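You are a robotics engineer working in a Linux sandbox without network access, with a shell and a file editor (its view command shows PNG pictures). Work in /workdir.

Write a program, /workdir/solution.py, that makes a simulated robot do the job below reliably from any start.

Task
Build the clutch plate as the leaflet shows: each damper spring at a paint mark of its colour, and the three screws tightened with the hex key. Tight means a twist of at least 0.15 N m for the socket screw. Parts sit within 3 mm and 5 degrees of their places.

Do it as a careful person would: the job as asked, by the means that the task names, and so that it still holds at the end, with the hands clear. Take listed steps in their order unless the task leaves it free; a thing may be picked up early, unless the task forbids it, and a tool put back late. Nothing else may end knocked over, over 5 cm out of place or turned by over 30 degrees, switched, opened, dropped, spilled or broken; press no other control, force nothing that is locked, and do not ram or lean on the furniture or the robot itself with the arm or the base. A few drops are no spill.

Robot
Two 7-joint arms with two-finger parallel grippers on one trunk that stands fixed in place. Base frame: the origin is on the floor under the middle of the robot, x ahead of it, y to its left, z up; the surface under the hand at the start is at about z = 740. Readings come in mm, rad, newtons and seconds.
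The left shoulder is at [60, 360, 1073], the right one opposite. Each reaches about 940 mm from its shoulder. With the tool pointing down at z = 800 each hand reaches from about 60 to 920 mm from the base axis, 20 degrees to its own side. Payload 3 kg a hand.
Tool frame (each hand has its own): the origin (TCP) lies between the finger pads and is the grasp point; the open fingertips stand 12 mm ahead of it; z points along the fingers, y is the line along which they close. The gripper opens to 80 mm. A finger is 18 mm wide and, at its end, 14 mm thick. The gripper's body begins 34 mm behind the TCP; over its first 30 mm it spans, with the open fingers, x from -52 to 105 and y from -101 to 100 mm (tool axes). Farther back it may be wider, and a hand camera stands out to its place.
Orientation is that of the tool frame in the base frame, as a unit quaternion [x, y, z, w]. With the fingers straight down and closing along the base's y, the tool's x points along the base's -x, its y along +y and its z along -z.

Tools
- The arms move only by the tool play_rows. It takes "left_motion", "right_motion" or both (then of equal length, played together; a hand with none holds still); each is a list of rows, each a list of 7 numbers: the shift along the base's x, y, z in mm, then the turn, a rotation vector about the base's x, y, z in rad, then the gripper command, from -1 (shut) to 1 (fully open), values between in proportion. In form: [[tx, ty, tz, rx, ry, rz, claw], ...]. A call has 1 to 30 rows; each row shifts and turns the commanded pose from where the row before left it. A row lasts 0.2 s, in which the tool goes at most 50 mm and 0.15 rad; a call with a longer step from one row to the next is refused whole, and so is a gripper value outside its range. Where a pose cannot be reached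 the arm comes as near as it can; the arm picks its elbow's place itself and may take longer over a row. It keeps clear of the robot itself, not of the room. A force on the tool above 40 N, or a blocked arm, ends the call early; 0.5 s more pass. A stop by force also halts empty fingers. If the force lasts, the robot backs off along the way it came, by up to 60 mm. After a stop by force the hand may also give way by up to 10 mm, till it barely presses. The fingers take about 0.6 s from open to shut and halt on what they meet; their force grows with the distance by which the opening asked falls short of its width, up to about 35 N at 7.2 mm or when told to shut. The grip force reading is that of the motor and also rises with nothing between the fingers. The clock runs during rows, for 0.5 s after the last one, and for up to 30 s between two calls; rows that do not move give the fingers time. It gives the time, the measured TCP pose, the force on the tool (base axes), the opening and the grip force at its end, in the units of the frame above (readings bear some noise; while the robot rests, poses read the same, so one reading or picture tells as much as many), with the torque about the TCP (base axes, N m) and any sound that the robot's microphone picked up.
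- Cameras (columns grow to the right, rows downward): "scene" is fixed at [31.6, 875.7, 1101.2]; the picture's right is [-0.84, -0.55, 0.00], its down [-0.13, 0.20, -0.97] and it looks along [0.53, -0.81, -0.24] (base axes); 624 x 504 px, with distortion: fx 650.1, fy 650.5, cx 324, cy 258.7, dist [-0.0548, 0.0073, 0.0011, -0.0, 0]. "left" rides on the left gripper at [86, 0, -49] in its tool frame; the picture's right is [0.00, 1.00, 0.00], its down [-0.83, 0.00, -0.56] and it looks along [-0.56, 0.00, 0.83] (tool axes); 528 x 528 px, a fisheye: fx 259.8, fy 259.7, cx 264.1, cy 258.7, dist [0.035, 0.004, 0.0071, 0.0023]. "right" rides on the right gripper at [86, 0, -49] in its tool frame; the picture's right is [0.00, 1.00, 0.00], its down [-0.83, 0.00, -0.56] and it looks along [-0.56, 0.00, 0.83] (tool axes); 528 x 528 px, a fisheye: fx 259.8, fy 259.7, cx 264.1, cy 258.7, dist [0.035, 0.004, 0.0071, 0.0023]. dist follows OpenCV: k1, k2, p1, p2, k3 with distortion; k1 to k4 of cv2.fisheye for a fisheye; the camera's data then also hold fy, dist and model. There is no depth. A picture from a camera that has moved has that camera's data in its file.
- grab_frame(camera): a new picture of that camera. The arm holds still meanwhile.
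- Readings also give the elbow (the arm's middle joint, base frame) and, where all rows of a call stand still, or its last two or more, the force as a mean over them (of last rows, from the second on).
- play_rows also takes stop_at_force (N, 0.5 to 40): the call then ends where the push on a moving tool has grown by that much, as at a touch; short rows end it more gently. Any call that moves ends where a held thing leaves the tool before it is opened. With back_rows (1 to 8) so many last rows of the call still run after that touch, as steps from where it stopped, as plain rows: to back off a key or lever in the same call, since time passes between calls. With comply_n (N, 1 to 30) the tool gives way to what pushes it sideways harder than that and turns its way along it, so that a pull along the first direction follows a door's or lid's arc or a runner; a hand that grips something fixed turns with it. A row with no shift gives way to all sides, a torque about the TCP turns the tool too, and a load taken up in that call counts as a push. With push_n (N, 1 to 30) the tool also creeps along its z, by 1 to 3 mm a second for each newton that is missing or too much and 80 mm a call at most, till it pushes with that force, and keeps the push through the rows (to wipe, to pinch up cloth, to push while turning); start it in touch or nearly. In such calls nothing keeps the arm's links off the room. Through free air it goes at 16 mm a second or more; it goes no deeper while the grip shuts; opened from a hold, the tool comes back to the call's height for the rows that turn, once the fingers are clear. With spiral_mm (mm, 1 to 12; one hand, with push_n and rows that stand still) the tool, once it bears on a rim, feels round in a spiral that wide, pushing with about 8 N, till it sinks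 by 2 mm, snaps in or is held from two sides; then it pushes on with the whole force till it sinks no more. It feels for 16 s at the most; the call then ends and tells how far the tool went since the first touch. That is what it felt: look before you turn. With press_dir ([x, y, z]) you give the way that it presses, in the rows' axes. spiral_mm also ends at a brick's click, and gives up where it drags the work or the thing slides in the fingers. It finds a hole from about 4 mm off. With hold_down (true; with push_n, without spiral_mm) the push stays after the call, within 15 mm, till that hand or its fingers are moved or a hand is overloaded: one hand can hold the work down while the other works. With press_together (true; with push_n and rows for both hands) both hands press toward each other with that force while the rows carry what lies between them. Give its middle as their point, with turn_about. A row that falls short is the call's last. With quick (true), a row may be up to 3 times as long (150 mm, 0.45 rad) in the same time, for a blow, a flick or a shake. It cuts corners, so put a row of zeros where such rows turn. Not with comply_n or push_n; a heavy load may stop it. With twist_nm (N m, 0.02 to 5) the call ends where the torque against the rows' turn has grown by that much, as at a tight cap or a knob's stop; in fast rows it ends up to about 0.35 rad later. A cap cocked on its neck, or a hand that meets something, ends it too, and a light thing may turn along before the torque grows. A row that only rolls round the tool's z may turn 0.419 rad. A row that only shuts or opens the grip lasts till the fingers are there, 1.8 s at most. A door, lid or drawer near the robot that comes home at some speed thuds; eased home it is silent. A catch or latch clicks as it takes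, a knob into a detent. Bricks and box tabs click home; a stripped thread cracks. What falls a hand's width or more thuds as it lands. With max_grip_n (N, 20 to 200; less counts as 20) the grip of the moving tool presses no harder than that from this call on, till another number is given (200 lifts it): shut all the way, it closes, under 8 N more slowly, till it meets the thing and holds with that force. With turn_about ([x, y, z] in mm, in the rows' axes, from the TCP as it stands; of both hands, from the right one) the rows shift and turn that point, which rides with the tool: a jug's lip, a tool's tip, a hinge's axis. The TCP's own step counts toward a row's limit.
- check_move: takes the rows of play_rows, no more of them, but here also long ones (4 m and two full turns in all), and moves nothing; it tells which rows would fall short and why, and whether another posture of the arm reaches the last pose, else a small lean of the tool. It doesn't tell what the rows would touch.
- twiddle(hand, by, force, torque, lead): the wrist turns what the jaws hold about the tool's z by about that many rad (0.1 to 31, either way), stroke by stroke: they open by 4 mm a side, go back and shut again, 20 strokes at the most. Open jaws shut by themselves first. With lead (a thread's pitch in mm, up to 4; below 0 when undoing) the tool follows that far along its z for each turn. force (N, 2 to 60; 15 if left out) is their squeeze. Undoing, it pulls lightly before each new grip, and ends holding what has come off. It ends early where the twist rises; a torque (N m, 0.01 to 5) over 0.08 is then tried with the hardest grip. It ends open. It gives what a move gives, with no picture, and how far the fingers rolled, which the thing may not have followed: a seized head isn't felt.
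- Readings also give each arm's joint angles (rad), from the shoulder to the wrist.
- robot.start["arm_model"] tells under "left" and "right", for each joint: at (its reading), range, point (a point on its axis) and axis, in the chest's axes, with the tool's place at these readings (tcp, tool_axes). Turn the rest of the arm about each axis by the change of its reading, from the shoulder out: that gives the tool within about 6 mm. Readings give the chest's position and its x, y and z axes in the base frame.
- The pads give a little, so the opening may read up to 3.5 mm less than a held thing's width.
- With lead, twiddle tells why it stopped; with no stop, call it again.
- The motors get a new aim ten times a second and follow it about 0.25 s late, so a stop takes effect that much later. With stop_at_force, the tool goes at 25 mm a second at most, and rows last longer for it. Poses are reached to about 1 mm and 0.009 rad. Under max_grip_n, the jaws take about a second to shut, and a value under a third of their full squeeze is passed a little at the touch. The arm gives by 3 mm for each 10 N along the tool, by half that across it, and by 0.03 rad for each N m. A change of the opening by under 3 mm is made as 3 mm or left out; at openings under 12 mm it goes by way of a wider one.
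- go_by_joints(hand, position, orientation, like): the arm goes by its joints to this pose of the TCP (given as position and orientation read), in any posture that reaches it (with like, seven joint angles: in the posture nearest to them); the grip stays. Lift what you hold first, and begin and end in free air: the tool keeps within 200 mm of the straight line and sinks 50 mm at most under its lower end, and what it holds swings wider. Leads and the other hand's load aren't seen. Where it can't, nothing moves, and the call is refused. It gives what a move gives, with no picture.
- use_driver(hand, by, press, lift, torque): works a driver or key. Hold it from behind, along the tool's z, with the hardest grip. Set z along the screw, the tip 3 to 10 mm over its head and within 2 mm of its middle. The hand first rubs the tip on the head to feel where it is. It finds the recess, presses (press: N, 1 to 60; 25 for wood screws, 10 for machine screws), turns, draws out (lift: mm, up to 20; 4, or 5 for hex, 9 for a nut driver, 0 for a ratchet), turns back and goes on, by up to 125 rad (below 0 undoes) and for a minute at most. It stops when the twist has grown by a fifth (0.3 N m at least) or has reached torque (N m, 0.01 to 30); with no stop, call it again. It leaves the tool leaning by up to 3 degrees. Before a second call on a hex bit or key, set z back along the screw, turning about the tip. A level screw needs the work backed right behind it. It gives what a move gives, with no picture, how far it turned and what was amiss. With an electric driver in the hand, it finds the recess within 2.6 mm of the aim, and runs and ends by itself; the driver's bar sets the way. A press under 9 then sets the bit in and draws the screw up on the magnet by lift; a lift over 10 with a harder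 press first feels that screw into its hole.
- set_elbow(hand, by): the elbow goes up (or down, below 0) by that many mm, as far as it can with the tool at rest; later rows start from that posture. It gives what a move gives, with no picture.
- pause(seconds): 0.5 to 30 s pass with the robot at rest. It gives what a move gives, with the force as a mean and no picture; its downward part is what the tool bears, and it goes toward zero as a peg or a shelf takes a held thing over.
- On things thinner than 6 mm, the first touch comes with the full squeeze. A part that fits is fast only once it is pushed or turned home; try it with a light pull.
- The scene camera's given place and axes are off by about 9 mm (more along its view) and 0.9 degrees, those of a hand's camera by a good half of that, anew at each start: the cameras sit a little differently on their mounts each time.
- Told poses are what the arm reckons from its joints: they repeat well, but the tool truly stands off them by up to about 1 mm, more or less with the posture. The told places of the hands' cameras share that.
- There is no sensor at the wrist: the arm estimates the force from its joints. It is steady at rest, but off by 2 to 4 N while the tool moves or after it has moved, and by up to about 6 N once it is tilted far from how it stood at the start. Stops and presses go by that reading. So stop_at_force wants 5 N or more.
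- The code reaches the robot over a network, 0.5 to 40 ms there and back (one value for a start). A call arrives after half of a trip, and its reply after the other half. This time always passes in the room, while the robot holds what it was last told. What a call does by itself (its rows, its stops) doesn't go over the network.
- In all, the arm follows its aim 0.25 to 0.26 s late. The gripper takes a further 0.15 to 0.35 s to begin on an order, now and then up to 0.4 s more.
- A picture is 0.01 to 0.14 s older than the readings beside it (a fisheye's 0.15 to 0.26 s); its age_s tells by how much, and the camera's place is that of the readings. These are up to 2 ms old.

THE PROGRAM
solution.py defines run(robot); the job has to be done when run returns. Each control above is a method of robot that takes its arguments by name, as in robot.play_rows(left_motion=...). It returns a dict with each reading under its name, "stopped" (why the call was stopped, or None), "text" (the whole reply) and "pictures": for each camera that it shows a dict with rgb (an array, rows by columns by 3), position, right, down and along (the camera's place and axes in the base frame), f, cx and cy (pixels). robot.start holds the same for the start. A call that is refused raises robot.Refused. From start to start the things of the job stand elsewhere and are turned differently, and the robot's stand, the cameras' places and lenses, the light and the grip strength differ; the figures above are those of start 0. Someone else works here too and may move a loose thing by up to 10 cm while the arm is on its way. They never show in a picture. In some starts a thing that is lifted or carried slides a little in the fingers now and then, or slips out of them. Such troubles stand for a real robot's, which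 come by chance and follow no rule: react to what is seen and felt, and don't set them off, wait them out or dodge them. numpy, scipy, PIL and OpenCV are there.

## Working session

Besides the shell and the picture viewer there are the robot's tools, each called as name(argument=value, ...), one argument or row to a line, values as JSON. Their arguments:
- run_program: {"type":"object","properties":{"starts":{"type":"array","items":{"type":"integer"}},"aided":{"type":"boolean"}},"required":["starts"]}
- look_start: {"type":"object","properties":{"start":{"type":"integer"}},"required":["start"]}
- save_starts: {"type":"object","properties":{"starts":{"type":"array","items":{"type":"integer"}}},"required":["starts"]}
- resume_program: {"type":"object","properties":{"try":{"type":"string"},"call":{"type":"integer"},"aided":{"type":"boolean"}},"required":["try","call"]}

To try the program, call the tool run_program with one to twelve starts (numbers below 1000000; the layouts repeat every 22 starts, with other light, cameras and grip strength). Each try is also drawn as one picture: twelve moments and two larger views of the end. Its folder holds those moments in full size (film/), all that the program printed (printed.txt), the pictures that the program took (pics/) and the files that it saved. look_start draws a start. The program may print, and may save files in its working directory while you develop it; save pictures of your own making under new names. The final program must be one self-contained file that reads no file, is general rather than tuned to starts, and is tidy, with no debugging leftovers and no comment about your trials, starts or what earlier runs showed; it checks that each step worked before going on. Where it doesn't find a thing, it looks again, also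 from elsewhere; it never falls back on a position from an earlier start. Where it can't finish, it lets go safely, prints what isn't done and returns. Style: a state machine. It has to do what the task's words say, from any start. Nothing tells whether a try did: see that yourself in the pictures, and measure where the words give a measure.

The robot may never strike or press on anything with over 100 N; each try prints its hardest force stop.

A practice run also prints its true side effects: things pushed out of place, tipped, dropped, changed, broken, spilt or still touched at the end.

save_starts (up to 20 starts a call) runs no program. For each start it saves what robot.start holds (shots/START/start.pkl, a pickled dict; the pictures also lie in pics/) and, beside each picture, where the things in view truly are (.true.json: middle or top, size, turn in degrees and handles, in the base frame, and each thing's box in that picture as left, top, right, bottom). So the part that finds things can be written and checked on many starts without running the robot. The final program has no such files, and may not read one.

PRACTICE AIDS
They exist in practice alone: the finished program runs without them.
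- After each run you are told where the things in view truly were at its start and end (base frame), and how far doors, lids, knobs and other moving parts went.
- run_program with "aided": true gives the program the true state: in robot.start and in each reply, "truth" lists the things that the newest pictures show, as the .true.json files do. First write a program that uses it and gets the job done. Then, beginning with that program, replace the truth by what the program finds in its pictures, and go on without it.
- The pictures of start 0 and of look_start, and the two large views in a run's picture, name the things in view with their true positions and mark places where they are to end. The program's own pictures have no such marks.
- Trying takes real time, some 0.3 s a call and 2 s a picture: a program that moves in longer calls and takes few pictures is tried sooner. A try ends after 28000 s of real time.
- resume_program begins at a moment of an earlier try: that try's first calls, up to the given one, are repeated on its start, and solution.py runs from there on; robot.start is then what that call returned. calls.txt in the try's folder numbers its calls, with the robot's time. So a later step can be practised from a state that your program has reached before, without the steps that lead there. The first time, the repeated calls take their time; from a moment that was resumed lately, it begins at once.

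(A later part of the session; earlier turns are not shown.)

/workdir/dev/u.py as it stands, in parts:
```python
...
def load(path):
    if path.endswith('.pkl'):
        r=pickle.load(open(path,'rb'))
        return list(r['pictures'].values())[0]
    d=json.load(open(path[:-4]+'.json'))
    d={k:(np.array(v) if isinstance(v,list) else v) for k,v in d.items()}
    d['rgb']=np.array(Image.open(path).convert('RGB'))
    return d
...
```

```bash
cd /workdir && awk '$1>=55 && $1<=126' runs/016_start58/log.txt | cut -c1-260
```

```text
  55   69.4    ! play_rows stopped in row 6 (right hand): the force on the tool changed by as much as was asked; the  []
  55   69.4   feel [546.9 -30.1 787.3] off [0.8 0.1 6. ] F [0.3, -0.4, 0.5] w 47.9
  59   73.0   travel right [577.4  21.1 856.1] yaw 60 tilt 0 [ 0.6  0.6  0.   1.9 -0.   0.7 -0.4]
  61   74.0   look right [577.3  21.3 856.5] w 47.9 
  61   74.0    fit MARKS [61] q=0.70 [546.7 -30.1 778.3] d [-0.3  0.   0. ] deg [ 0.   0.  -0.1]
  61   74.0    fit friction washer [61] q=0.50 [546.4 -29.9 783.6] d [-0.2  0.2  2.3] deg [ 0.2 -0.3 -0.1]
  61   74.0 STATE next_step hub 14
  61   74.0 STATE find hub 14
  62   76.1   travel right [ 560. -370. 1130.] yaw 0 tilt 0 [-0.  -0.2  0.   2.1  0.   1.2 -0. ]
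  63   78.0   travel left [ 522.1  283.2 1009.7] yaw 0 tilt 0 [ 0.2 -0.2 -0.1  2.4 -0.   0.9  0.2]
  65   79.0   look left [ 522.6  283.2 1009.6] w 80.2 
  65   79.0    spot hub [(0.78, [607.0, 232.0])]
  65   79.0    spot red spring [(0.74, [445.0, 264.0]), (0.72, [467.0, 354.0]), (0.71, [483.0, 168.0])]
  65   79.0    spot yellow spring [(0.76, [413.0, 366.0]), (0.76, [387.0, 216.0]), (0.72, [421.0, 170.0])]
  66   81.5   travel left [662.1 235.2 865.7] yaw 0 tilt 0 [ 0.2  0.5 -0.   2.   0.   0.7  0.2]
  68   82.5   look left [662.4 235.2 865.7] w 80.2 
  68   82.5    spot hub [(0.81, [607.0, 232.0])]
  68   82.5    spot red spring []
  68   82.5    spot yellow spring []
  68   82.5    fit hub [68] q=0.53 [607.1 232.1 758.3] d [0.1 0.2 0. ] deg [0. 0. 0.]
  68   82.5   aim hub [607.1 232.1 758.3] axis [0. 0.] cost 0.2 hold 0 0 slant 0 truth [([607.0, 232.0, 768.0], 0)]
  68   82.5 STATE pick hub 14
  69   83.8   grip left 57 -> 57.0
  70   84.9   travel left [607.1 232.1 812.3] yaw 0 tilt 0 [ 0.2  0.5 -0.   2.2  0.   0.5  0.2]
  72   85.9   look left [607.2 232.5 812.5] w 57.0 
  72   85.9    fit hub [68, 72] q=0.30 [607.1 232.1 758.6] d [-0.  -0.   0.3] deg [ 0.  0. -0.]
  72   85.9    fit hub [68, 72] q=0.32 [607.1 232.1 758.6] d [-0.  0. -0.] deg [-0.  -0.1  0. ]
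  72   85.9    fit hub [68, 72] q=0.32 [607.1 232.1 758.6] d [-0.1  0.1 -0.3] deg [-0.4 -0.3  0.1]
  72   85.9    fit hub [68, 72] q=0.32 [607.2 232.1 758.6] d [-0.2 -0.1 -2.1] deg [-2.2 -0.3 -0.1]
  72   85.9    fit hub [68, 72] q=0.30 [607.1 232.2 758.6] d [ 0.2 -0.1 -2.2] deg [ 0.   2.8 -0. ]
  72   85.9    fit hub [68, 72] q=0.31 [607.1 232.1 758.6] d [-0.  0. -0.] deg [ 0.  0. -0.]
  72   85.9    fit hub [72] q=0.03 [606.9 232.  758.1] d [-0.2 -0.1 -0.5] deg [ 0.  0. -0.]
  72   85.9   MISSED the hub is not where it was seen
  72   85.9 TROUBLE the hub is not where it was seen
  72   85.9 STATE recover hub 14
  74   90.2 STATE find hub 14
  75   91.5   travel left [662.1 235.2 865.7] yaw 0 tilt 0 [ 0.2  0.5 -0.   2.   0.   0.7  0.2]
  77   92.6   look left [661.9 235.4 865.7] w 57.0 
  77   92.6    spot hub []
  77   92.6    spot red spring []
  77   92.6    spot yellow spring []
  77   92.6   MISSED the hub is not where it was seen
  78   94.7   travel left [ 522.   283.2 1009.7] yaw 0 tilt 0 [ 0.2 -0.2 -0.   2.4 -0.   0.9  0.2]
  80   95.7   look left [ 521.8  283.5 1009.9] w 57.0 
  80   95.7    spot hub [(0.71, [589.0, 154.0])]
  80   95.7    spot red spring [(0.74, [445.0, 264.0]), (0.73, [465.0, 354.0]), (0.71, [483.0, 168.0])]
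  80   95.7    spot yellow spring [(0.76, [385.0, 214.0]), (0.76, [413.0, 366.0]), (0.72, [421.0, 170.0])]
  81   98.2   travel left [635.  184.3 865.7] yaw 30 tilt 0 [ 0.3  0.4  0.   2.  -0.   0.7  0.8]
  83   99.2   look left [635.4 184.6 866.1] w 57.0 
  83   99.2    spot hub [(0.72, [589.0, 154.0])]
  83   99.2    spot red spring []
  83   99.2    spot yellow spring []
  84  100.5   travel left [652.7 113.7 815.7] yaw 30 tilt 0 [ 0.4  0.6  0.   1.8 -0.   0.7  0.9]
  86  101.5   look left [652.7 113.8 815.4] w 57.0 
  87  103.1   travel left [582.7 235.  815.7] yaw 30 tilt 0 [ 0.2  0.4  0.   2.3 -0.   0.5  0.8]
  89  104.1   look left [582.8 235.4 815.8] w 57.0 
  89  104.1    fit hub [83, 86, 89] q=0.43 [589.  153.9 758.4] d [ 0.1 -0.1  0.1] deg [-0.   0.1 -0.1]
  89  104.1    fit hub [83, 86, 89] q=0.43 [589.  153.8 758.4] d [-0.  0. -0.] deg [-0. -0. -0.]
  89  104.1    fit hub [83, 86, 89] q=0.27 [589.2 153.8 761.6] d [-0.  -0.2 -0.4] deg [-0.2 -1.1 -0. ]
  89  104.1    fit hub [83, 86, 89] q=0.45 [589.  153.9 758.5] d [-0.1 -0.1 -3.1] deg [-2.7  1.  -0.1]
  89  104.1    fit hub [83, 86, 89] q=0.44 [589.  153.9 758.5] d [-0.1 -0.  -3. ] deg [ 1.6  3.2 -0.2]
  89  104.1    fit hub [83, 86, 89] q=0.44 [589.  153.8 758.4] d [-0.  -0.  -0.1] deg [ 0.  0. -0.]
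  89  104.1    fit hub [89] q=0.59 [589.  153.8 758.6] d [ 0.  -0.   0.2] deg [ 0.  0. -0.]
  89  104.1   aim hub [589.  153.8 758.4] axis [119.4   0. ] cost 0.2 hold 1 0 slant 0 truth [([589.0, 154.0, 768.0], 0)]
  89  104.1 STATE pick hub 14
  89  104.1   grip left 57 -> 57.0
  90  109.0   travel left [589.  153.8 812.4] yaw 29 tilt 0 [ 0.4  0.5 -0.   2.1  0.   0.5  0.9]
  92  110.0   look left [588.5 154.2 812.2] w 57.0 
  92  110.0    fit hub [83, 86, 89, 92] q=0.40 [588.9 153.9 758.4] d [-0.1  0.  -0. ] deg [-0.  0. -0.]
  92  110.0    fit hub [83, 86, 89, 92] q=0.40 [588.9 153.9 758.4] d [-0. -0.  0.] deg [-0.1  0.  -0. ]
  92  110.0    fit hub [83, 86, 89, 92] q=0.23 [589.2 154.  761.5] d [ 0.1 -0.1 -0.5] deg [-0.1 -0.9  0. ]
  92  110.0    fit hub [83, 86, 89, 92] q=0.40 [589.  153.9 758.4] d [-0.1 -0.1 -3.2] deg [-2.6  1.3  0. ]
  92  110.0    fit hub [83, 86, 89, 92] q=0.37 [589.1 154.  758.5] d [ 0.3 -0.2 -3.7] deg [-1.3 -2.9  0.3]
  92  110.0    fit hub [83, 86, 89, 92] q=0.40 [588.9 153.9 758.4] d [ 0. -0. -0.] deg [ 0.  0. -0.]
  92  110.0    fit hub [92] q=0.45 [588.5 154.  758.4] d [-0.4  0.1 -0. ] deg [ 0.  0. -0.]
  92  110.0   aim hub [588.9 153.9 758.4] axis [119.4   0. ] cost 0.2 hold 1 0 slant 0 truth [([589.0, 154.0, 768.0], 0)]
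  92  110.0   grip left 57 -> 57.0
  94  116.3   feel [588.9 153.9 780.4] off [-0.   0.   0.7] F [0.1, 0.6, 1.6] w 57.0
  95  117.9   grip left 0 -> 42.2
  98  119.8   look left [589.  154.7 808.4] w 42.9 truth-load [-0.  1.  5.] y-90.0 t14
  98  119.8    fit hub [98] q=0.13 [589.5 155.3 785.9] d [ 0.5  0.3 -0.1] deg [ 2.3 -1.8  0.6]
  98  119.8 STATE place hub 14
  99  121.0    ! play_rows stopped in row 3 (left hand): the held thing left the tool; the commanded pose is now the  []
  99  121.0 TROUBLE the left arm did not get to its place
  99  121.0 STATE recover hub 14
 101  123.7 STATE find hub 14
 102  125.2   travel left [ 614.5  157.3 1009.7] yaw 0 tilt 0 [ 0.3  0.2  0.   2.  -0.   1.   0.4]
 104  126.2   look left [ 614.3  157.6 1009.3] w 0.0 
 104  126.2    spot hub [(0.7, [599.0, 156.0])]
 104  126.2    spot red spring [(0.75, [483.0, 168.0]), (0.73, [443.0, 264.0]), (0.68, [465.0, 354.0])]
 104  126.2    spot yellow spring [(0.64, [413.0, 364.0])]
 105  128.2   travel left [654.5 159.3 865.7] yaw 0 tilt 0 [ 0.3  0.5  0.   1.9 -0.   0.7  0.3]
 107  129.2   look left [654.8 159.5 865.6] w 0.0 
 107  129.2    spot hub [(0.73, [599.0, 158.0])]
 107  129.2    spot red spring []
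 107  129.2    spot yellow spring []
 108  130.3   travel left [634.5  91.3 815.7] yaw 0 tilt 0 [ 0.4  0.6 -0.   1.9  0.   0.6  0.4]
 110  131.3   look left [634.2  91.3 815.6] w 0.0 
 111  132.6   travel left [634.5 231.3 815.7] yaw 0 tilt 0 [ 0.2  0.5  0.   2.1 -0.   0.6  0.2]
 113  133.6   look left [634.4 231.9 815.4] w 0.0 
 113  133.6    fit hub [107, 110, 113] q=0.50 [600.2 156.7 758.3] d [ 0.8 -1.3  0. ] deg [0.  0.1 1. ]
 113  133.6    fit hub [107, 110, 113] q=0.48 [600.2 156.7 758.3] d [ 0. -0.  0.] deg [0. 0. 0.]
 113  133.6    fit hub [107, 110, 113] q=0.49 [600.2 156.7 758.4] d [ 0.6 -0.1 -2.7] deg [ 0.5 -2.  -0.1]
 113  133.6    fit hub [107, 110, 113] q=0.48 [600.2 156.7 758.3] d [ 0.  -0.3 -2.7] deg [ 2.6  1.5 -0. ]
 113  133.6    fit hub [107, 110, 113] q=0.48 [600.2 156.7 758.3] d [ 0.1 -0.2 -3.1] deg [0.1 3.  0. ]
 113  133.6    fit hub [107, 110, 113] q=0.49 [600.2 156.7 758.3] d [-0. -0. -0.] deg [ 0.  0. -0.]
 113  133.6    fit hub [113] q=0.64 [600.3 156.7 758.3] d [ 0.2  0.  -0.1] deg [ 0.  0. -0.]
 113  133.6   aim hub [600.2 156.7 758.3] axis [1. 0.] cost 0.2 hold 0 0 slant 0 truth [([600.0, 157.0, 768.0], 0)]
 113  133.6 STATE pick hub 14
 114  137.7   grip left 57 -> 57.0
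 115  138.7   travel left [600.2 156.7 812.3] yaw 1 tilt 0 [ 0.3  0.5  0.   2.1 -0.   0.5  0.4]
 117  139.7   look left [600.2 157.1 812.8] w 57.0 
 117  139.7    fit hub [107, 110, 113, 117] q=0.49 [600.2 156.8 758.4] d [-0.   0.1  0. ] deg [-0.  0.  0.]
 117  139.7    fit hub [107, 110, 113, 117] q=0.49 [600.2 156.8 758.4] d [-0.  0.  0.] deg [0. 0. 0.]
 117  139.7    fit hub [107, 110, 113, 117] q=0.27 [600.6 157.  761.5] d [ 0.2 -0.  -0.4] deg [0.7 0.9 0.1]
 117  139.7    fit hub [107, 110, 113, 117] q=0.25 [600.5 156.9 761.2] d [ 0.  -0.  -0.5] deg [ 0.3 -0.1 -0. ]
 117  139.7    fit hub [107, 110, 113, 117] q=0.44 [600.2 156.8 758.5] d [-0.2 -0.1 -3.1] deg [ 0.7 -3.  -0.2]
 117  139.7    fit hub [107, 110, 113, 117] q=0.49 [600.2 156.8 758.3] d [-0. -0. -0.] deg [0. 0. 0.]
 117  139.7    fit hub [117] q=0.59 [600.2 156.8 758.5] d [-0.   0.   0.1] deg [0. 0. 0.]
 117  139.7   aim hub [600.2 156.8 758.3] axis [1.1 0. ] cost 0.2 hold 0 0 slant 0 truth [([600.0, 157.0, 768.0], 0)]
 117  139.7   grip left 57 -> 57.0
 119  145.2   feel [600.2 156.8 780.3] off [-0.3  0.4  0.4] F [-0.5, 1.1, 0.1] w 57.0
 120  146.8   grip left 0 -> 42.9
 123  148.7   look left [599.8 156.9 808.6] w 43.7 truth-load [-0.3  0.9  2.8] y-88.0 t7
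 123  148.7    fit hub [123] q=0.17 [600.5 158.2 785.8] d [ 0.2  1.1 -0.5] deg [ 1.  -1.1 -0.1]
 123  148.7 STATE place hub 14
 124  149.8    ! play_rows stopped in row 3 (left hand): the held thing left the tool; the commanded pose is now the  []
 124  149.8 TROUBLE the left arm did not get to its place
 124  149.8 STATE recover hub 14
 126  152.4 STATE find hub 14
```

```bash
cd /workdir && awk '$1>=94 && $1<=224' runs/016_start58/log.txt | grep "grip\|truth-load\|  !" | cut -c1-200; ls runs/016_start58 runs/016_start58/pics | head -30; sed -n 90,102p runs/016_start58/calls.txt | cut -c1-250; python3 - <<'E'
import pickle
d=pickle.load(open('/workdir/runs/016_start58/states.pkl','rb'))
for k,v in d.items():
    if k!='start' and v['state']=='place': r=v['reply']; s=v['side']; print(k,s,r[s+'_ft_force'],r[s+'_moment'],r[s+'_width'],r[s+'_gripper_force'])
for s in (45,47,49,52,63):
    d=pickle.load(open(f'/workdir/runs/016_start{s}/states.pkl','rb')); print(s)
    for k,v in d.items():
        if k!='start' and v['state']=='place' and v['arms'][v['side']][5][0][0] in('hub','cover'): r=v['reply']; s=v['side']; print(k,s,r[s+'_ft_force'],r[s+'_moment'],r[s+'_width'],r[s+'_gripper_force'])
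E
```

```text
  95  117.9   grip left 0 -> 42.2
  98  119.8   look left [589.  154.7 808.4] w 42.9 truth-load [-0.  1.  5.] y-90.0 t14
  99  121.0    ! play_rows stopped in row 3 (left hand): the held thing left the tool; the commanded pose is now the  []
 114  137.7   grip left 57 -> 57.0
 117  139.7   grip left 57 -> 57.0
 120  146.8   grip left 0 -> 42.9
 123  148.7   look left [599.8 156.9 808.6] w 43.7 truth-load [-0.3  0.9  2.8] y-88.0 t7
 124  149.8    ! play_rows stopped in row 3 (left hand): the held thing left the tool; the commanded pose is now the  []
 139  168.0   grip left 57 -> 57.4
 142  170.0   grip left 57 -> 57.4
 145  178.3   grip left 0 -> 42.9
 148  180.3   look left [604.1 157.3 809.6] w 43.3 truth-load [-0.1  0.8  1.3] y-86.0 t7
 149  181.3    ! play_rows stopped in row 3 (left hand): the held thing left the tool; the commanded pose is now the  []
 164  198.9   grip left 57 -> 57.0
 167  200.9   grip left 57 -> 57.0
 170  208.9   grip left 0 -> 42.9
 173  210.9   look left [607.1 156.4 809.5] w 43.7 truth-load [-0.5  1.4  3.3] y-84.0 t8
 174  211.9    ! play_rows stopped in row 3 (left hand): the held thing left the tool; the commanded pose is now the  []
 189  228.5   grip left 57 -> 57.0
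 192  230.5   grip left 57 -> 57.0
 195  238.7   grip left 0 -> 42.9
 198  240.6   look left [611.4 156.4 809. ] w 43.7 truth-load [-0.5  0.3  2.8] y-85.0 t8
 199  241.6    ! play_rows stopped in row 3 (left hand): the held thing left the tool; the commanded pose is now the  []
 214  258.4   grip left 57 -> 57.0
 217  261.1   grip left 57 -> 57.0
 220  269.8   grip left 0 -> 42.9
 223  271.7   look left [616.6 155.5 808.2] w 43.7 truth-load [-0.5  1.3  3.7] y-87.0 t8
 224  272.7    ! play_rows stopped in row 3 (left hand): the held thing left the tool; the commanded pose is now the  []
runs/016_start58:
calls.txt
film
film.png
log.txt
looks.pkl
pics
printed.txt
solution.py
states.pkl

runs/016_start58/pics:
000_left.json
000_left.png
000_right.json
000_right.png
000_scene.json
000_scene.png
005_left.json
005_left.png
008_left.json
008_left.png
012_left.json
012_left.png
016_left.json
016_left.png
021_right.json
021_right.png
024_right.json
024_right.png
90 109.0 s go_by_joints
91 110.0 s pause
92 110.0 s grab_frame
93 114.8 s play_rows
94 116.3 s play_rows
95 117.9 s play_rows
96 118.8 s play_rows
97 119.8 s pause
98 119.8 s grab_frame
99 121.0 s play_rows
100 122.5 s pause
101 123.7 s play_rows
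102 125.2 s go_by_joints
43 right [0.0, -0.1, 0.3] [-0.02, 0.03, -0.08] 57.8 30.2
98 left [-1.1, 3.6, -12.5] [0.43, 0.22, -0.24] 42.9 30.7
123 left [-2.4, 1.6, -12.2] [0.23, -0.12, -0.41] 43.7 30.1
148 left [0.7, 1.0, -10.5] [0.34, -0.07, -0.18] 43.3 29.5
173 left [-2.3, 1.4, -12.2] [0.25, -0.18, -0.21] 43.7 30.1
198 left [-0.2, 2.6, -11.5] [0.3, -0.12, -0.12] 43.7 30.2
223 left [-0.8, -0.7, -13.1] [0.37, 0.03, -0.04] 43.7 30.1
45
78 left [-0.4, -0.8, -7.8] [0.06, -0.03, -0.02] 42.8 45.7
409 right [-0.6, 1.3, -3.3] [-0.28, 0.05, -0.1] 51.0 44.7
434 right [1.2, 1.6, -4.6] [-0.26, 0.12, -0.04] 51.7 44.9
459 right [1.0, 1.5, -4.0] [-0.24, 0.22, 0.03] 51.7 44.6
532 right [2.2, 0.5, -4.3] [-0.16, 0.39, 0.02] 51.7 44.9
562 right [-0.1, 1.0, -4.0] [-0.1, 0.06, -0.1] 51.7 45.2
47
79 left [1.6, -1.9, -6.4] [0.17, -0.05, -0.1] 42.2 38.6
381 right [-0.9, 1.0, -3.9] [-0.38, -0.06, -0.07] 51.6 38.5
49
77 left [-0.1, -0.4, -6.0] [-0.18, 0.16, -0.12] 42.8 31.7
364 right [0.1, -0.3, -4.0] [0.16, -0.01, -0.16] 51.1 32.0
52
78 left [-0.5, -1.4, -7.5] [0.17, 0.04, -0.13] 42.9 43.1
385 right [0.1, 1.3, -4.7] [-0.51, -0.16, -0.16] 51.7 43.3
63
78 left [0.2, 0.9, -6.7] [-0.06, 0.0, 0.02] 42.9 30.6
159 left [1.2, 0.2, -4.6] [0.01, -0.07, 0.08] 42.2 31.0
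```

View /workdir/runs/016_start58/film.png

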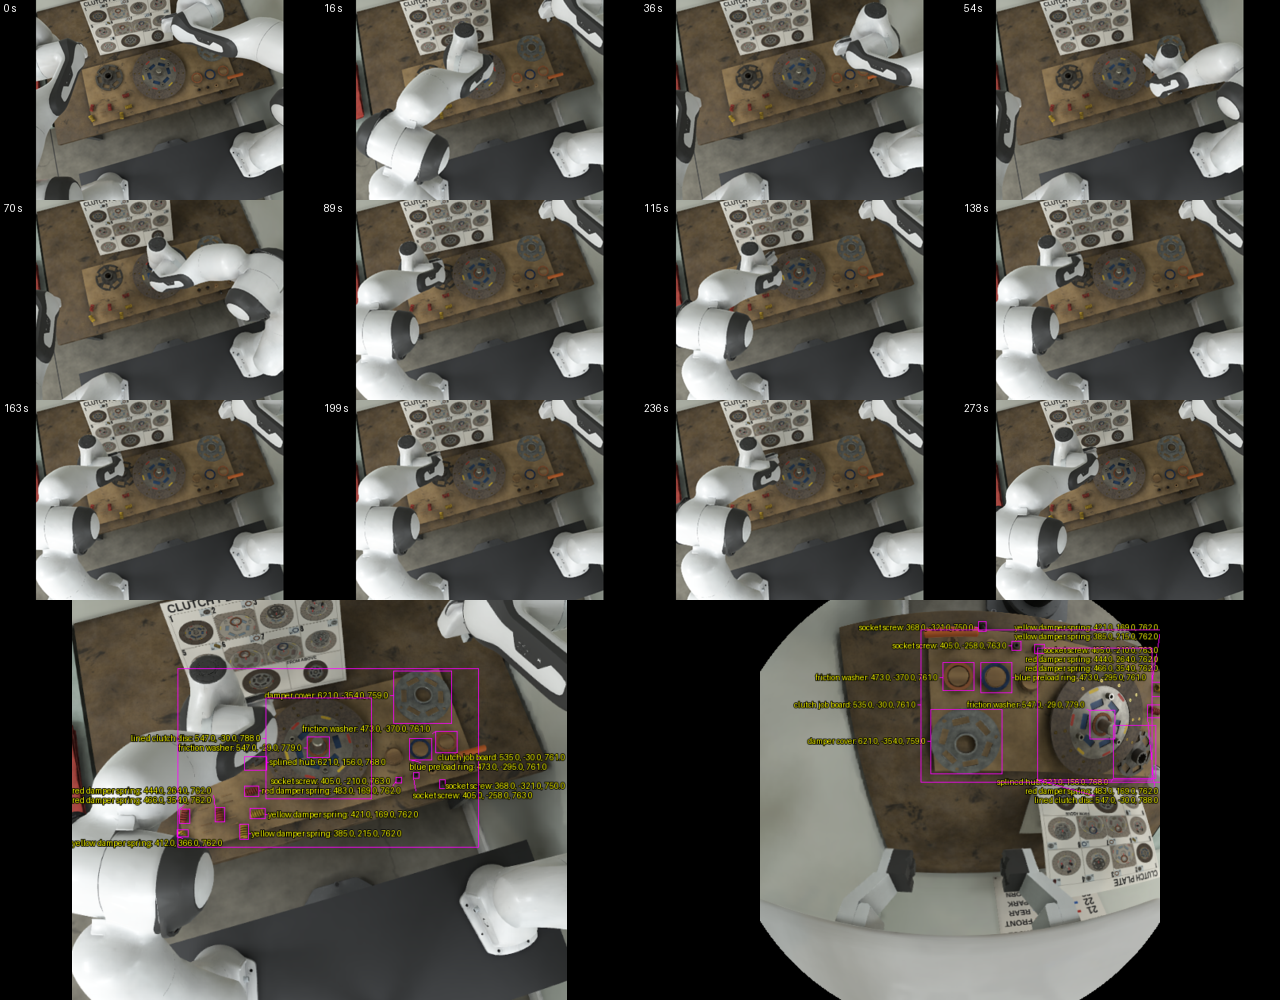

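```bash
cd /workdir && awk '$1>=272 && $1<=440' runs/016_start45/log.txt | grep -v "spot" | cut -c1-230
```

```text
 273  310.9    ! play_rows stopped in row 6 (left hand): the force on the tool changed by as much as was asked; the c []
 273  310.9   feel [ 492.8 -105.4  800. ] off [ 0.7 -0.5  6.7] F [0.4, 0.3, -0.3] w 11.9
 275  313.1   travel left [ 542.9 -135.6  861.8] yaw -30 tilt 0 [ 0.8  0.7  0.   1.6 -0.   0.8  0.3]
 277  314.1   look left [ 543.  -135.6  861.7] w 11.9 
 277  314.1    fit MARKS [277] q=0.43 [447.8 -79.5 778.3] d [ 0.1 -0.1  0. ] deg [ 0.  0. -0.]
 277  314.1    fit yellow spring [277] q=0.71 [ 492.9 -105.1  785.7] d [0.2 0.4 1.4] deg [0.1 0.1 0.2]
 277  314.1 STATE next_step friction washer 7
 277  314.1 STATE find friction washer 7
 279  317.6   travel left [ 430.  480. 1030.] yaw 0 tilt 0 [-0.3 -0.4  0.   2.6  0.   0.9 -0.3]
 280  320.7   travel right [ 401.4 -373.1  860.8] yaw 60 tilt 0 [-0.  -0.1  0.   2.9  0.   0.4 -1.1]
 282  321.7   look right [ 401.8 -373.   860.4] w 47.6 
 282  321.7    dark [(0.79, [371.0, -376.0])]
 282  321.7    fit friction washer [282] q=0.33 [ 373.4 -420.1  763. ] d [-0.1 -1.3  0. ] deg [0.  0.  0.1]
 282  321.7   aim friction washer [ 373.4 -420.1  763. ] axis [0.1 0. ] cost 6.2 hold 0 0 slant 0 truth [([373.0, -420.0, 761.0], 0)]
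 282  321.7 STATE pick friction washer 7
 283  323.1   grip right 68 -> 67.7
 286  328.2   travel right [ 373.4 -420.1  802.5] yaw 150 tilt 0 [-0.1  0.1 -0.1  3.   0.   0.1 -2.8]
 288  329.2   look right [ 373.7 -419.9  802.8] w 67.7 
 288  329.2    fit friction washer [282, 288] q=0.37 [ 373.2 -420.3  764. ] d [-0.2 -0.2  1. ] deg [ 0.5  0.2 -0.7]
 288  329.2    fit friction washer [282, 288] q=0.47 [ 372.6 -420.3  764.5] d [ 0.  -0.  -0.1] deg [-0.2 -0.  -0.7]
 288  329.2    fit friction washer [282, 288] q=0.46 [ 372.7 -420.3  764.4] d [-0.  -0.  -0.1] deg [-0.1  0.1 -1. ]
 288  329.2    fit friction washer [282, 288] q=0.37 [ 373.1 -420.7  765.3] d [ 0.  -0.1 -0. ] deg [ 0.7 -0.1 -3.6]
 288  329.2    fit friction washer [282, 288] q=0.37 [ 373.2 -420.7  765.3] d [ 0.  -0.1 -0.1] deg [ 1.4 -0.2 -2.7]
 288  329.2    fit friction washer [282, 288] q=0.35 [ 372.6 -420.3  765.5] d [-0.  0.  1.] deg [0. 0. 0.]
 288  329.2    fit friction washer [288] q=0.27 [ 372.7 -420.3  764.8] d [ 0.1 -0.1 -0.7] deg [0. 0. 0.]
 288  329.2   MISSED the friction washer cannot be grasped there
 288  329.2 TROUBLE the friction washer cannot be grasped there
 288  329.2 STATE recover friction washer 7
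 290  334.8 STATE find friction washer 7
 293  342.1   travel right [ 400.9 -466.8  860.8] yaw -60 tilt 0 [-0.3 -0.1  0.   2.9  0.   0.4  0.7]
 295  343.1   look right [ 401.7 -466.6  860.8] w 67.7 
 295  343.1    dark [(0.75, [378.0, -371.0])]
 296  347.2   travel right [ 443.8 -383.6  810.8] yaw 90 tilt 0 [-0.2  0.1  0.1  2.8 -0.   0.2 -1.6]
 298  348.2   look right [ 444.  -383.6  811.1] w 67.7 
 301  354.6   travel right [ 443.3 -454.   810.8] yaw -90 tilt 0 [-0.1  0.2 -0.1  2.7  0.1  0.2  1.3]
 303  355.7   look right [ 443.6 -453.8  810.9] w 67.7 
 303  355.7    fit friction washer [295, 298, 303] q=0.38 [ 373.3 -419.1  764.3] d [-0.3 -0.3  1.3] deg [-1.6 -0.4 -0.9]
 303  355.7    fit friction washer [295, 298, 303] q=0.34 [ 373.3 -419.   764.6] d [0.  0.  0.1] deg [ 0.  -0.2 -0.6]
 303  355.7    fit friction washer [295, 298, 303] q=0.38 [ 373.2 -419.1  764.5] d [-0.1 -0.  -0.1] deg [-0.1  0.1 -1. ]
 303  355.7    fit friction washer [295, 298, 303] q=0.36 [ 373.3 -419.   764.6] d [0.  0.1 0. ] deg [-0.5  0.2 -0.6]
 303  355.7    fit friction washer [295, 298, 303] q=0.36 [ 373.3 -419.   764.6] d [ 0.  -0.1 -0. ] deg [ 0.9 -0.3 -0.8]
 303  355.7    fit friction washer [295, 298, 303] q=0.33 [ 373.6 -419.2  764.5] d [ 0.4 -0.1  0.1] deg [ 0.  0. -0.]
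 303  355.7    fit friction washer [303] q=0.50 [ 373.9 -419.1  764.7] d [0.3 0.1 0.2] deg [ 0.  0. -0.]
 303  355.7   aim friction washer [ 373.6 -419.2  764.5] axis [-1.4  0. ] cost 8.0 hold 0 0 slant 0 truth [([373.0, -420.0, 761.0], 0)]
 303  355.7 STATE pick friction washer 7
 303  355.7   grip right 68 -> 67.7
 306  369.5   travel right [ 373.6 -419.2  804. ] yaw -151 tilt 0 [ 1.8 -0.2 -2.2  2.9 -0.8  0.2 -3.2]
 308  370.5   look right [ 374.1 -419.   804.2] w 67.7 
 308  370.5    fit friction washer [295, 298, 303, 308] q=0.36 [ 373.5 -419.5  764.3] d [-0.2 -0.2 -0.2] deg [-1.4  0.2 -0.9]
 308  370.5    fit friction washer [295, 298, 303, 308] q=0.33 [ 373.5 -419.5  764.3] d [-0.1  0.2  0.4] deg [-1.1 -1.  -0.4]
 308  370.5    fit friction washer [295, 298, 303, 308] q=0.32 [ 373.5 -419.5  764.2] d [-0.1  0.3  0.3] deg [-1.1 -1.  -0.3]
 308  370.5    fit friction washer [295, 298, 303, 308] q=0.35 [ 373.5 -419.4  764.3] d [ 0.1 -0.2 -0.3] deg [ 0.5  0.8 -0.8]
 308  370.5    fit friction washer [295, 298, 303, 308] q=0.34 [ 373.5 -419.5  764.2] d [-0.1  0.1  0.1] deg [-0.4 -0.3 -0.7]
 308  370.5    fit friction washer [295, 298, 303, 308] q=0.33 [ 373.4 -419.6  764.2] d [-0.  -0.2 -0.1] deg [ 0.  0. -0.]
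 308  370.5    fit friction washer [308] q=0.38 [ 374.1 -419.7  765.1] d [ 0.7 -0.1  0.8] deg [ 0.  0. -0.]
 308  370.5   aim friction washer [ 373.4 -419.6  764.2] axis [-2.3  0. ] cost 7.8 hold 0 0 slant 0 truth [([373.0, -420.0, 761.0], 0)]
 308  370.5   grip right 68 -> 67.7
 310  376.9   feel [ 373.4 -419.6  771.7] off [ 0.6  0.5 -0.4] F [1.0, 0.0, 2.3] w 67.7
 311  378.5   grip right 0 -> 57.1
 314  380.4   look right [ 373.9 -419.4  801.5] w 57.1 truth-load [-0.3  0.7 -3.4] y-90.0 t0
 314  380.4    fit friction washer [314] q=0.50 [ 374.3 -419.4  794.6] d [1.1 0.3 0.2] deg [-0.  -0.2 -0.2]
 314  380.4 STATE place friction washer 7
 317  387.9   travel right [446.4 -80.  836.4] yaw 60 tilt 0 [ 0.7  0.2 -0.   2.5  0.   0.4 -0.4]
 319  388.9   look right [446.6 -79.9 836.5] w 57.1 truth-load [ 0.1 -0.7 -2.4] y123.0 t0
 319  388.9    fit friction washer [319] q=0.46 [446.  -80.2 829.7] d [-0.9 -1.   0.2] deg [-0.2 -0.3  0. ]
 319  388.9    fit MARKS [319] q=0.56 [446.7 -79.4 778.3] d [-0.1  0.   0. ] deg [ 0.  0. -0.]
 321  392.4   feel [446.3 -80.  805.9] off [ 0.8  0.  -0.8] F [0.9, 2.2, -0.1] w 57.1
 322  393.5   grip right 63.1 -> 63.2
 323  394.4 STATE check friction washer 7
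 324  395.6   grip right 48 -> 48.3
 326  398.1    ! play_rows stopped in row 6 (right hand): the force on the tool changed by as much as was asked; the  []
 326  398.1   feel [446.7 -79.4 796.3] off [ 0.9 -0.2  6. ] F [1.0, 2.1, 0.7] w 48.3
 329  401.1   travel right [476.7 -28.3 868.1] yaw 60 tilt 0 [ 0.7  0.3  0.   2.3 -0.   0.6 -0.4]
 331  402.1   look right [476.8 -28.2 868. ] w 48.3 
 331  402.1    fit MARKS [331] q=0.77 [446.4 -79.3 778.3] d [-0.3  0.1  0. ] deg [0. 0. 0.]
 331  402.1    fit friction washer [331] q=0.34 [446.9 -79.6 792.6] d [ 0.5 -0.3  2.3] deg [ 0.5 -0.2  0. ]
 331  402.1 STATE next_step preload ring 6
 331  402.1 STATE find preload ring 6
 332  404.9   travel right [ 400.9 -392.8  859.8] yaw -60 tilt 0 [-0.1 -0.1 -0.   2.9  0.   0.4  1. ]
 334  405.9   look right [ 401.5 -392.7  859.9] w 48.3 
 334  405.9    dark [(0.73, [387.0, -363.0]), (0.69, [353.0, -330.0])]
 334  405.9    fit preload ring [334] q=0.38 [ 373.2 -344.   762. ] d [-0.4  0.9  0. ] deg [0. 0. 1.]
 334  405.9   aim preload ring [ 373.2 -344.   762. ] axis [1. 0.] cost 3.6 hold 0 0 slant 0 truth [([373.0, -345.0, 761.0], 0)]
 334  405.9 STATE pick preload ring 6
 335  407.2   grip right 68 -> 68.3
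 338  416.1   travel right [ 373.2 -344.   802.5] yaw -149 tilt 0 [ 0.1  0.1 -0.1  3.   0.   0.1 -3.7]
 340  417.2   look right [ 373.5 -344.1  802.3] w 68.3 
 340  417.2    fit preload ring [334, 340] q=0.47 [ 373.4 -344.2  763.1] d [ 0.2 -0.2  1.1] deg [-1.3 -1.2 -0.1]
 340  417.2    fit preload ring [334, 340] q=0.49 [ 373.3 -344.   764.1] d [-0.   0.1 -0.2] deg [-0.9  0.4  1.3]
 340  417.2    fit preload ring [334, 340] q=0.44 [ 373.2 -344.   764.3] d [-0.1  0.  -0. ] deg [-0.6 -0.3  1.2]
 340  417.2    fit preload ring [334, 340] q=0.48 [ 373.2 -344.1  764.4] d [-0.1 -0.   0. ] deg [ 0.2 -0.3  0.7]
 340  417.2    fit preload ring [334, 340] q=0.46 [ 373.4 -344.2  764.5] d [0.  0.1 0.2] deg [-0.7 -0.2  1. ]
 340  417.2    fit preload ring [334, 340] q=0.36 [ 373.1 -344.1  764.1] d [-0.2 -0.1  0. ] deg [0. 0. 0.]
 340  417.2    fit preload ring [340] q=0.32 [ 373.5 -344.2  764.2] d [ 0.4 -0.1  0.1] deg [0. 0. 0.]
 340  417.2   aim preload ring [ 373.1 -344.1  764.1] axis [2.2 0. ] cost 2.4 hold 0 0 slant 0 truth [([373.0, -345.0, 761.0], 0)]
 340  417.2   grip right 68 -> 68.3
 343  423.5   travel right [ 373.1 -344.1  804.6] yaw -178 tilt 0 [ 0.1  0.1 -0.   3.   0.   0.1 -3.1]
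 345  425.7   feel [ 373.1 -344.1  772.6] off [ 0.3 -0.1 -0.1] F [2.1, 1.4, 2.5] w 68.3
 346  427.4   grip right 0 -> 57.1
 347  428.1    ! play_rows stopped in row 2 (right hand): the held thing left the tool; the commanded pose is now the []
 347  428.1 TROUBLE the right arm did not get to its place
 347  428.1 STATE recover preload ring 6
 349  430.7 STATE find preload ring 6
 351  436.5   travel right [ 398.5 -344.  1000.1] yaw 0 tilt 0 [ 0.  -0.6  0.   2.8  0.   0.9  0. ]
 353  437.6   look right [ 399.2 -343.9 1000. ] w 0.0 
 353  437.6    dark [(0.79, [306.0, -260.0]), (0.76, [306.0, -357.0]), (0.75, [258.0, -317.0]), (0.73, [378.0, -369.0]), (0.71, [346.0, -338.0]), (0.7, [388.0, -324.0]), (0.6, [228.0, -284.0])]
 354  440.2   travel right [ 399.1 -391.7  859.8] yaw -60 tilt 0 [-0.1 -0.1  0.   2.9  0.   0.4  0.9]
 356  441.2   look right [ 399.5 -391.4  859.8] w 0.0 
 356  441.2    dark [(0.7, [351.0, -330.0]), (0.7, [366.0, -366.0]), (0.68, [396.0, -341.0]), (0.67, [382.0, -321.0])]
 357  446.7   travel right [ 376.4 -265.2  809.8] yaw 150 tilt 0 [ 0.2  0.1  0.1  2.9 -0.   0.2 -2.3]
 359  447.7   look right [ 377.1 -265.1  809.9] w 0.0 
 362  455.5   travel right [ 441.5 -378.9  809.8] yaw -90 tilt 0 [-0.1  0.1  0.   2.8 -0.   0.2  1.5]
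 364  456.5   look right [ 441.9 -379.1  810.3] w 0.0 
 364  456.5    fit preload ring [356, 359, 364] q=0.38 [ 372.1 -343.6  763. ] d [0.3 0.1 1. ] deg [-0.  -0.4  0.7]
 364  456.5    fit preload ring [356, 359, 364] q=0.33 [ 371.9 -343.6  762.9] d [-0.1  0.1 -0.1] deg [-0.2 -0.   0.6]
 364  456.5    fit preload ring [356, 359, 364] q=0.32 [ 371.5 -343.2  763.1] d [ 0.1 -0.  -0.6] deg [0.3 0.7 0.5]
 364  456.5    fit preload ring [356, 359, 364] q=0.36 [ 372.  -343.6  762.9] d [ 0.2 -0.1  0.1] deg [ 0.7 -0.   0.4]
 364  456.5    fit preload ring [356, 359, 364] q=0.36 [ 371.9 -343.6  762.9] d [ 0.1 -0.3  0.3] deg [ 1.3 -0.1  0.5]
 364  456.5    fit preload ring [356, 359, 364] q=0.38 [ 372.  -343.8  762.8] d [-0.1 -0.2 -0.3] deg [0. 0. 0.]
 364  456.5    fit preload ring [364] q=0.47 [ 372.1 -343.7  763. ] d [0.1 0.1 0.2] deg [0. 0. 0.]
 364  456.5   aim preload ring [ 372.  -343.8  762.8] axis [0.7 0. ] cost 4.2 hold 0 0 slant 0 truth [([372.0, -344.0, 761.0], 0)]
 364  456.5 STATE pick preload ring 6
 365  461.6   grip right 68 -> 67.7
 368  471.3   travel right [ 372.  -343.8  803.3] yaw -149 tilt 0 [ 0.   0.1  0.   3.  -0.   0.1 -3.6]
 370  472.3   look right [ 372.2 -344.   803.2] w 67.7 
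 370  472.3    fit preload ring [356, 359, 364, 370] q=0.39 [ 372.2 -343.8  763.1] d [0.2 0.  0.4] deg [ 0.2 -0.4  0.8]
 370  472.3    fit preload ring [356, 359, 364, 370] q=0.40 [ 372.1 -343.8  763. ] d [ 0.1 -0.1  0. ] deg [0.3 0.1 0.6]
 370  472.3    fit preload ring [356, 359, 364, 370] q=0.40 [ 372.3 -343.8  763.2] d [ 0.1 -0.   0.2] deg [ 0.4 -0.3  0.9]
 370  472.3    fit preload ring [356, 359, 364, 370] q=0.41 [ 372.1 -343.9  762.9] d [ 0.  -0.2  0.1] deg [ 0.7 -0.1  0.8]
 370  472.3    fit preload ring [356, 359, 364, 370] q=0.32 [ 372.1 -343.4  763.5] d [ 0.3 -0.1 -0. ] deg [0.4 0.8 0.4]
 370  472.3    fit preload ring [356, 359, 364, 370] q=0.39 [ 372.1 -343.8  762.9] d [-0.   0.  -0.1] deg [0. 0. 0.]
 370  472.3    fit preload ring [370] q=0.50 [ 372.3 -343.8  763.2] d [ 0.3 -0.   0.3] deg [0. 0. 0.]
 370  472.3   aim preload ring [ 372.1 -343.8  762.9] axis [3.2 0. ] cost 4.4 hold 0 0 slant 0 truth [([372.0, -344.0, 761.0], 0)]
 370  472.3   grip right 68 -> 67.7
 372  479.2   feel [ 372.1 -343.8  771.4] off [-0.2  0.1  0.5] F [2.3, 1.5, 0.2] w 67.7
 373  480.8   grip right 0 -> 57.5
 376  482.7   look right [ 372. -344.  801.] w 57.5 truth-load [-0.1 -0.  -2. ] y-99.0 t0
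 376  482.7    fit preload ring [376] q=0.48 [ 372.5 -343.9  792. ] d [0.4 0.1 0.1] deg [ 0.1  0.3 -0.1]
 376  482.7 STATE place preload ring 6
 379  490.0   travel right [446.8 -79.3 836.3] yaw 90 tilt 0 [ 0.6  0.2 -0.   2.5  0.   0.4 -1. ]
 381  491.1   look right [446.4 -79.2 836.8] w 57.5 truth-load [ 0.6 -0.8 -1.8] y138.0 t0
 381  491.1    fit preload ring [381] q=0.39 [446.1 -79.9 828. ] d [-0.3 -0.7  0.2] deg [-0.   0.3 -0. ]
 381  491.1    fit MARKS [381] q=0.55 [446.6 -79.4 778.3] d [-0.1 -0.   0. ] deg [ 0.  0. -0.]
 383  494.0    ! play_rows stopped in row 8 (right hand): the force on the tool changed by as much as was asked; the  []
 383  494.0   feel [446.6 -79.3 805.8] off [ 0.7  0.1 13.8] F [1.6, 0.0, 1.6] w 57.5
 386  497.1   feel [445.8 -79.4 805.9] off [ 0.4 -0.4  0. ] F [0.1, -0.8, 0.9] w 57.5
 387  498.3   grip right 63.5 -> 63.6
 388  499.2 STATE check preload ring 6
 389  500.3   grip right 48 -> 47.6
 391  502.7    ! play_rows stopped in row 6 (right hand): the force on the tool changed by as much as was asked; the  []
 391  502.7   feel [446.7 -79.4 798.3] off [0.1 0.3 5.4] F [0.6, 0.9, 0.0] w 47.6
 394  505.6   travel right [446.7 -20.2 870.1] yaw 90 tilt 0 [ 0.7  0.2  0.   2.3 -0.   0.6 -0.8]
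 396  506.6   look right [446.9 -20.2 869.8] w 47.6 
 396  506.6    fit MARKS [396] q=0.59 [446.4 -79.5 778.3] d [-0.3 -0.1  0. ] deg [0. 0. 0.]
 396  506.6    fit preload ring [396] q=0.42 [445.6 -80.6 793.4] d [-0.8 -1.1  1.1] deg [3.8 0.  0.1]
 396  506.6 STATE next_step cover 5
 396  506.6 STATE find cover 5
 397  509.2   travel right [ 507.6 -282.5  852.6] yaw 90 tilt 0 [ 0.2  0.2  0.   2.6 -0.   0.4 -1.4]
 399  510.3   look right [ 507.6 -282.1  852.2] w 47.6 
 399  510.3    dark []
 399  510.3    fit cover [399] q=0.70 [ 507.  -337.7  754.8] d [-0.3  0.   0. ] deg [0. 0. 0.]
 399  510.3   aim cover [ 507.  -337.7  754.8] axis [0. 0.] cost 0.3 hold 3 0 slant 0 truth [([507.0, -338.0, 759.0], 0)]
 399  510.3 STATE pick cover 5
 400  512.5   grip right 65.9 -> 65.6
 401  513.4   travel right [ 507.  -337.7  800.8] yaw 90 tilt 0 [ 0.1  0.3 -0.   2.6  0.   0.3 -1.5]
 403  514.4   look right [ 507.2 -337.6  800.9] w 65.6 
 403  514.4    fit cover [399, 403] q=0.59 [ 506.8 -337.7  755. ] d [-0.2 -0.   0.2] deg [ 0.2 -0.  -0. ]
 403  514.4    fit cover [399, 403] q=0.59 [ 506.8 -337.7  755. ] d [ 0.  -0.  -0.2] deg [ 0.1 -0.  -0. ]
 403  514.4    fit cover [399, 403] q=0.58 [ 506.8 -337.7  755. ] d [-0.1  0.  -1.3] deg [-0.9 -0.8 -0.1]
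 403  514.4    fit cover [399, 403] q=0.58 [ 506.8 -337.7  755. ] d [-0.1 -0.2 -1.2] deg [ 0.6 -0.9 -0.1]
 403  514.4    fit cover [399, 403] q=0.54 [ 506.7 -337.7  755.2] d [ 0.1 -0.1 -1.3] deg [ 0.2  1.1 -0. ]
 403  514.4    fit cover [399, 403] q=0.60 [ 506.8 -337.7  755.1] d [0.  0.  0.1] deg [ 0.  0. -0.]
 403  514.4    fit cover [403] q=0.56 [ 506.6 -337.7  755.2] d [-0.2 -0.   0.2] deg [ 0.  0. -0.]
 403  514.4   aim cover [ 506.8 -337.7  755.1] axis [0. 0.] cost 0.3 hold 3 0 slant 0 truth [([507.0, -338.0, 759.0], 0)]
 403  514.4   grip right 65.9 -> 65.6
 405  518.9   feel [ 506.8 -337.7  769.1] off [ 0.1 -0.   0.1] F [0.8, 0.2, 2.0] w 65.6
 406  520.5   grip right 0 -> 51.0
 409  522.5   look right [ 506.4 -337.6  798.8] w 51.0 truth-load [ 0.6 -0.4  4.3] y-90.0 t0
 409  522.5    fit cover [409] q=0.55 [ 506.  -337.7  784.8] d [-0.4 -0.2  0.1] deg [ 0.1 -0.   0. ]
 409  522.5 STATE place cover 5
 410  523.8    ! play_rows stopped in row 3 (right hand): the held thing left the tool; the commanded pose is now the []
 410  523.8 TROUBLE the right arm did not get to its place
 410  523.8 STATE recover cover 5
 412  526.4 STATE find cover 5
 413  529.3   travel right [ 532.1 -338.4 1000.1] yaw 0 tilt 0 [ 0.  -0.1  0.   2.4  0.   0.9  0. ]
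 415  530.4   look right [ 532.3 -338.2  999.7] w 0.0 
 415  530.4    dark [(0.57, [433.0, -140.0])]
 416  532.3   travel right [ 562.1 -336.4  852.6] yaw 0 tilt 0 [ 0.   0.3  0.   2.4 -0.   0.5  0.1]
 418  533.4   look right [ 562.1 -336.7  852.5] w 0.0 
 418  533.4    dark []
 419  534.5   travel right [ 542.1 -406.4  802.6] yaw 0 tilt 0 [-0.1  0.4 -0.   2.4 -0.   0.4 -0.1]
 421  535.5   look right [ 542.3 -406.2  802.2] w 0.0 
 422  537.5   travel right [ 542.1 -266.4  802.6] yaw 0 tilt 0 [ 0.2  0.4  0.   2.4 -0.   0.4  0.2]
 424  538.5   look right [ 542.1 -267.8  803. ] w 0.0 
 424  538.5    fit cover [418, 421, 424] q=0.55 [ 507. -337.  755.] d [ 0.1 -0.9  0.2] deg [ 0.  -0.1  0.2]
 424  538.5    fit cover [418, 421, 424] q=0.53 [ 507. -337.  755.] d [-0.1 -0.1 -0.1] deg [ 0.  -0.1  0. ]
 424  538.5    fit cover [418, 421, 424] q=0.50 [ 507.1 -336.9  756.2] d [-0.  -0.  -0.2] deg [-0. -0.  0.]
 424  538.5    fit cover [418, 421, 424] q=0.50 [ 507.1 -336.9  756.2] d [-0.   0.  -0.3] deg [-0.4  0.1 -0. ]
 424  538.5    fit cover [418, 421, 424] q=0.50 [ 507.1 -336.9  756.3] d [-0.  -0.  -0.2] deg [0.4 0.1 0.1]
 424  538.5    fit cover [418, 421, 424] q=0.55 [ 507.  -336.9  755. ] d [0. 0. 0.] deg [ 0.  0. -0.]
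 424  538.5    fit cover [424] q=0.60 [ 507.1 -336.9  755. ] d [ 0.1  0.1 -0. ] deg [ 0.  0. -0.]
 424  538.5   aim cover [ 507.  -336.9  755. ] axis [0.2 0. ] cost 0.3 hold 0 0 slant 0 truth [([507.0, -338.0, 759.0], 0)]
 424  538.5 STATE pick cover 5
 425  542.1   grip right 65.9 -> 65.6
 426  543.1   travel right [ 507.  -336.9  801. ] yaw 0 tilt 0 [ 0.   0.3  0.   2.6 -0.   0.3  0.1]
 428  544.1   look right [ 507.1 -337.2  801. ] w 65.6 
 428  544.1    fit cover [418, 421, 424, 428] q=0.52 [ 507. -337.  755.] d [ 0. -0.  0.] deg [ 0. -0. -0.]
 428  544.1    fit cover [418, 421, 424, 428] q=0.52 [ 507.1 -337.   755. ] d [-0.  -0.  -0.1] deg [ 0.  -0.1 -0. ]
 428  544.1    fit cover [418, 421, 424, 428] q=0.54 [ 507.1 -337.   755.1] d [-0.  -0.1 -1.4] deg [-0.6 -0.8 -0. ]
 428  544.1    fit cover [418, 421, 424, 428] q=0.51 [ 507.1 -337.   755.1] d [-0.  -0.1 -1.2] deg [ 0.1 -1.   0. ]
 428  544.1    fit cover [418, 421, 424, 428] q=0.50 [ 507.1 -337.   755.1] d [ 0.  -0.1 -1.4] deg [ 0.8 -0.8  0. ]
 428  544.1    fit cover [418, 421, 424, 428] q=0.55 [ 507. -337.  755.] d [-0. -0. -0.] deg [0. 0. 0.]
 428  544.1    fit cover [428] q=0.63 [ 507.1 -337.   755.1] d [ 0.  -0.1  0. ] deg [0. 0. 0.]
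 428  544.1   aim cover [ 507. -337.  755.] axis [0.2 0. ] cost 0.3 hold 0 0 slant 0 truth [([507.0, -338.0, 759.0], 0)]
 428  544.1   grip right 65.9 -> 65.6
 430  549.6   feel [ 507. -337.  769.] off [-0.1 -0.4 -0. ] F [1.1, -0.5, 0.1] w 65.6
 431  551.2   grip right 0 -> 51.7
 434  553.2   look right [ 506.9 -336.9  798.7] w 51.7 truth-load [-0.2 -0.1  4.2] y-90.0 t0
 434  553.2    fit cover [434] q=0.44 [ 506.8 -336.5  785. ] d [-0.4  0.4  0.2] deg [-0.  -0.1  0.1]
 434  553.2 STATE place cover 5
 435  554.5    ! play_rows stopped in row 3 (right hand): the held thing left the tool; the commanded pose is now the []
 435  554.5 TROUBLE the right arm did not get to its place
 435  554.5 STATE recover cover 5
 437  557.1 STATE find cover 5
 438  558.4   travel right [ 532.3 -336.8 1000.1] yaw 0 tilt 0 [ 0.  -0.1  0.   2.4  0.   0.9  0. ]
 440  559.4   look right [ 532.3 -336.7 1000.3] w 0.0 
 440  559.4    dark [(0.56, [434.0, -140.0]), (0.56, [455.0, -140.0])]
```

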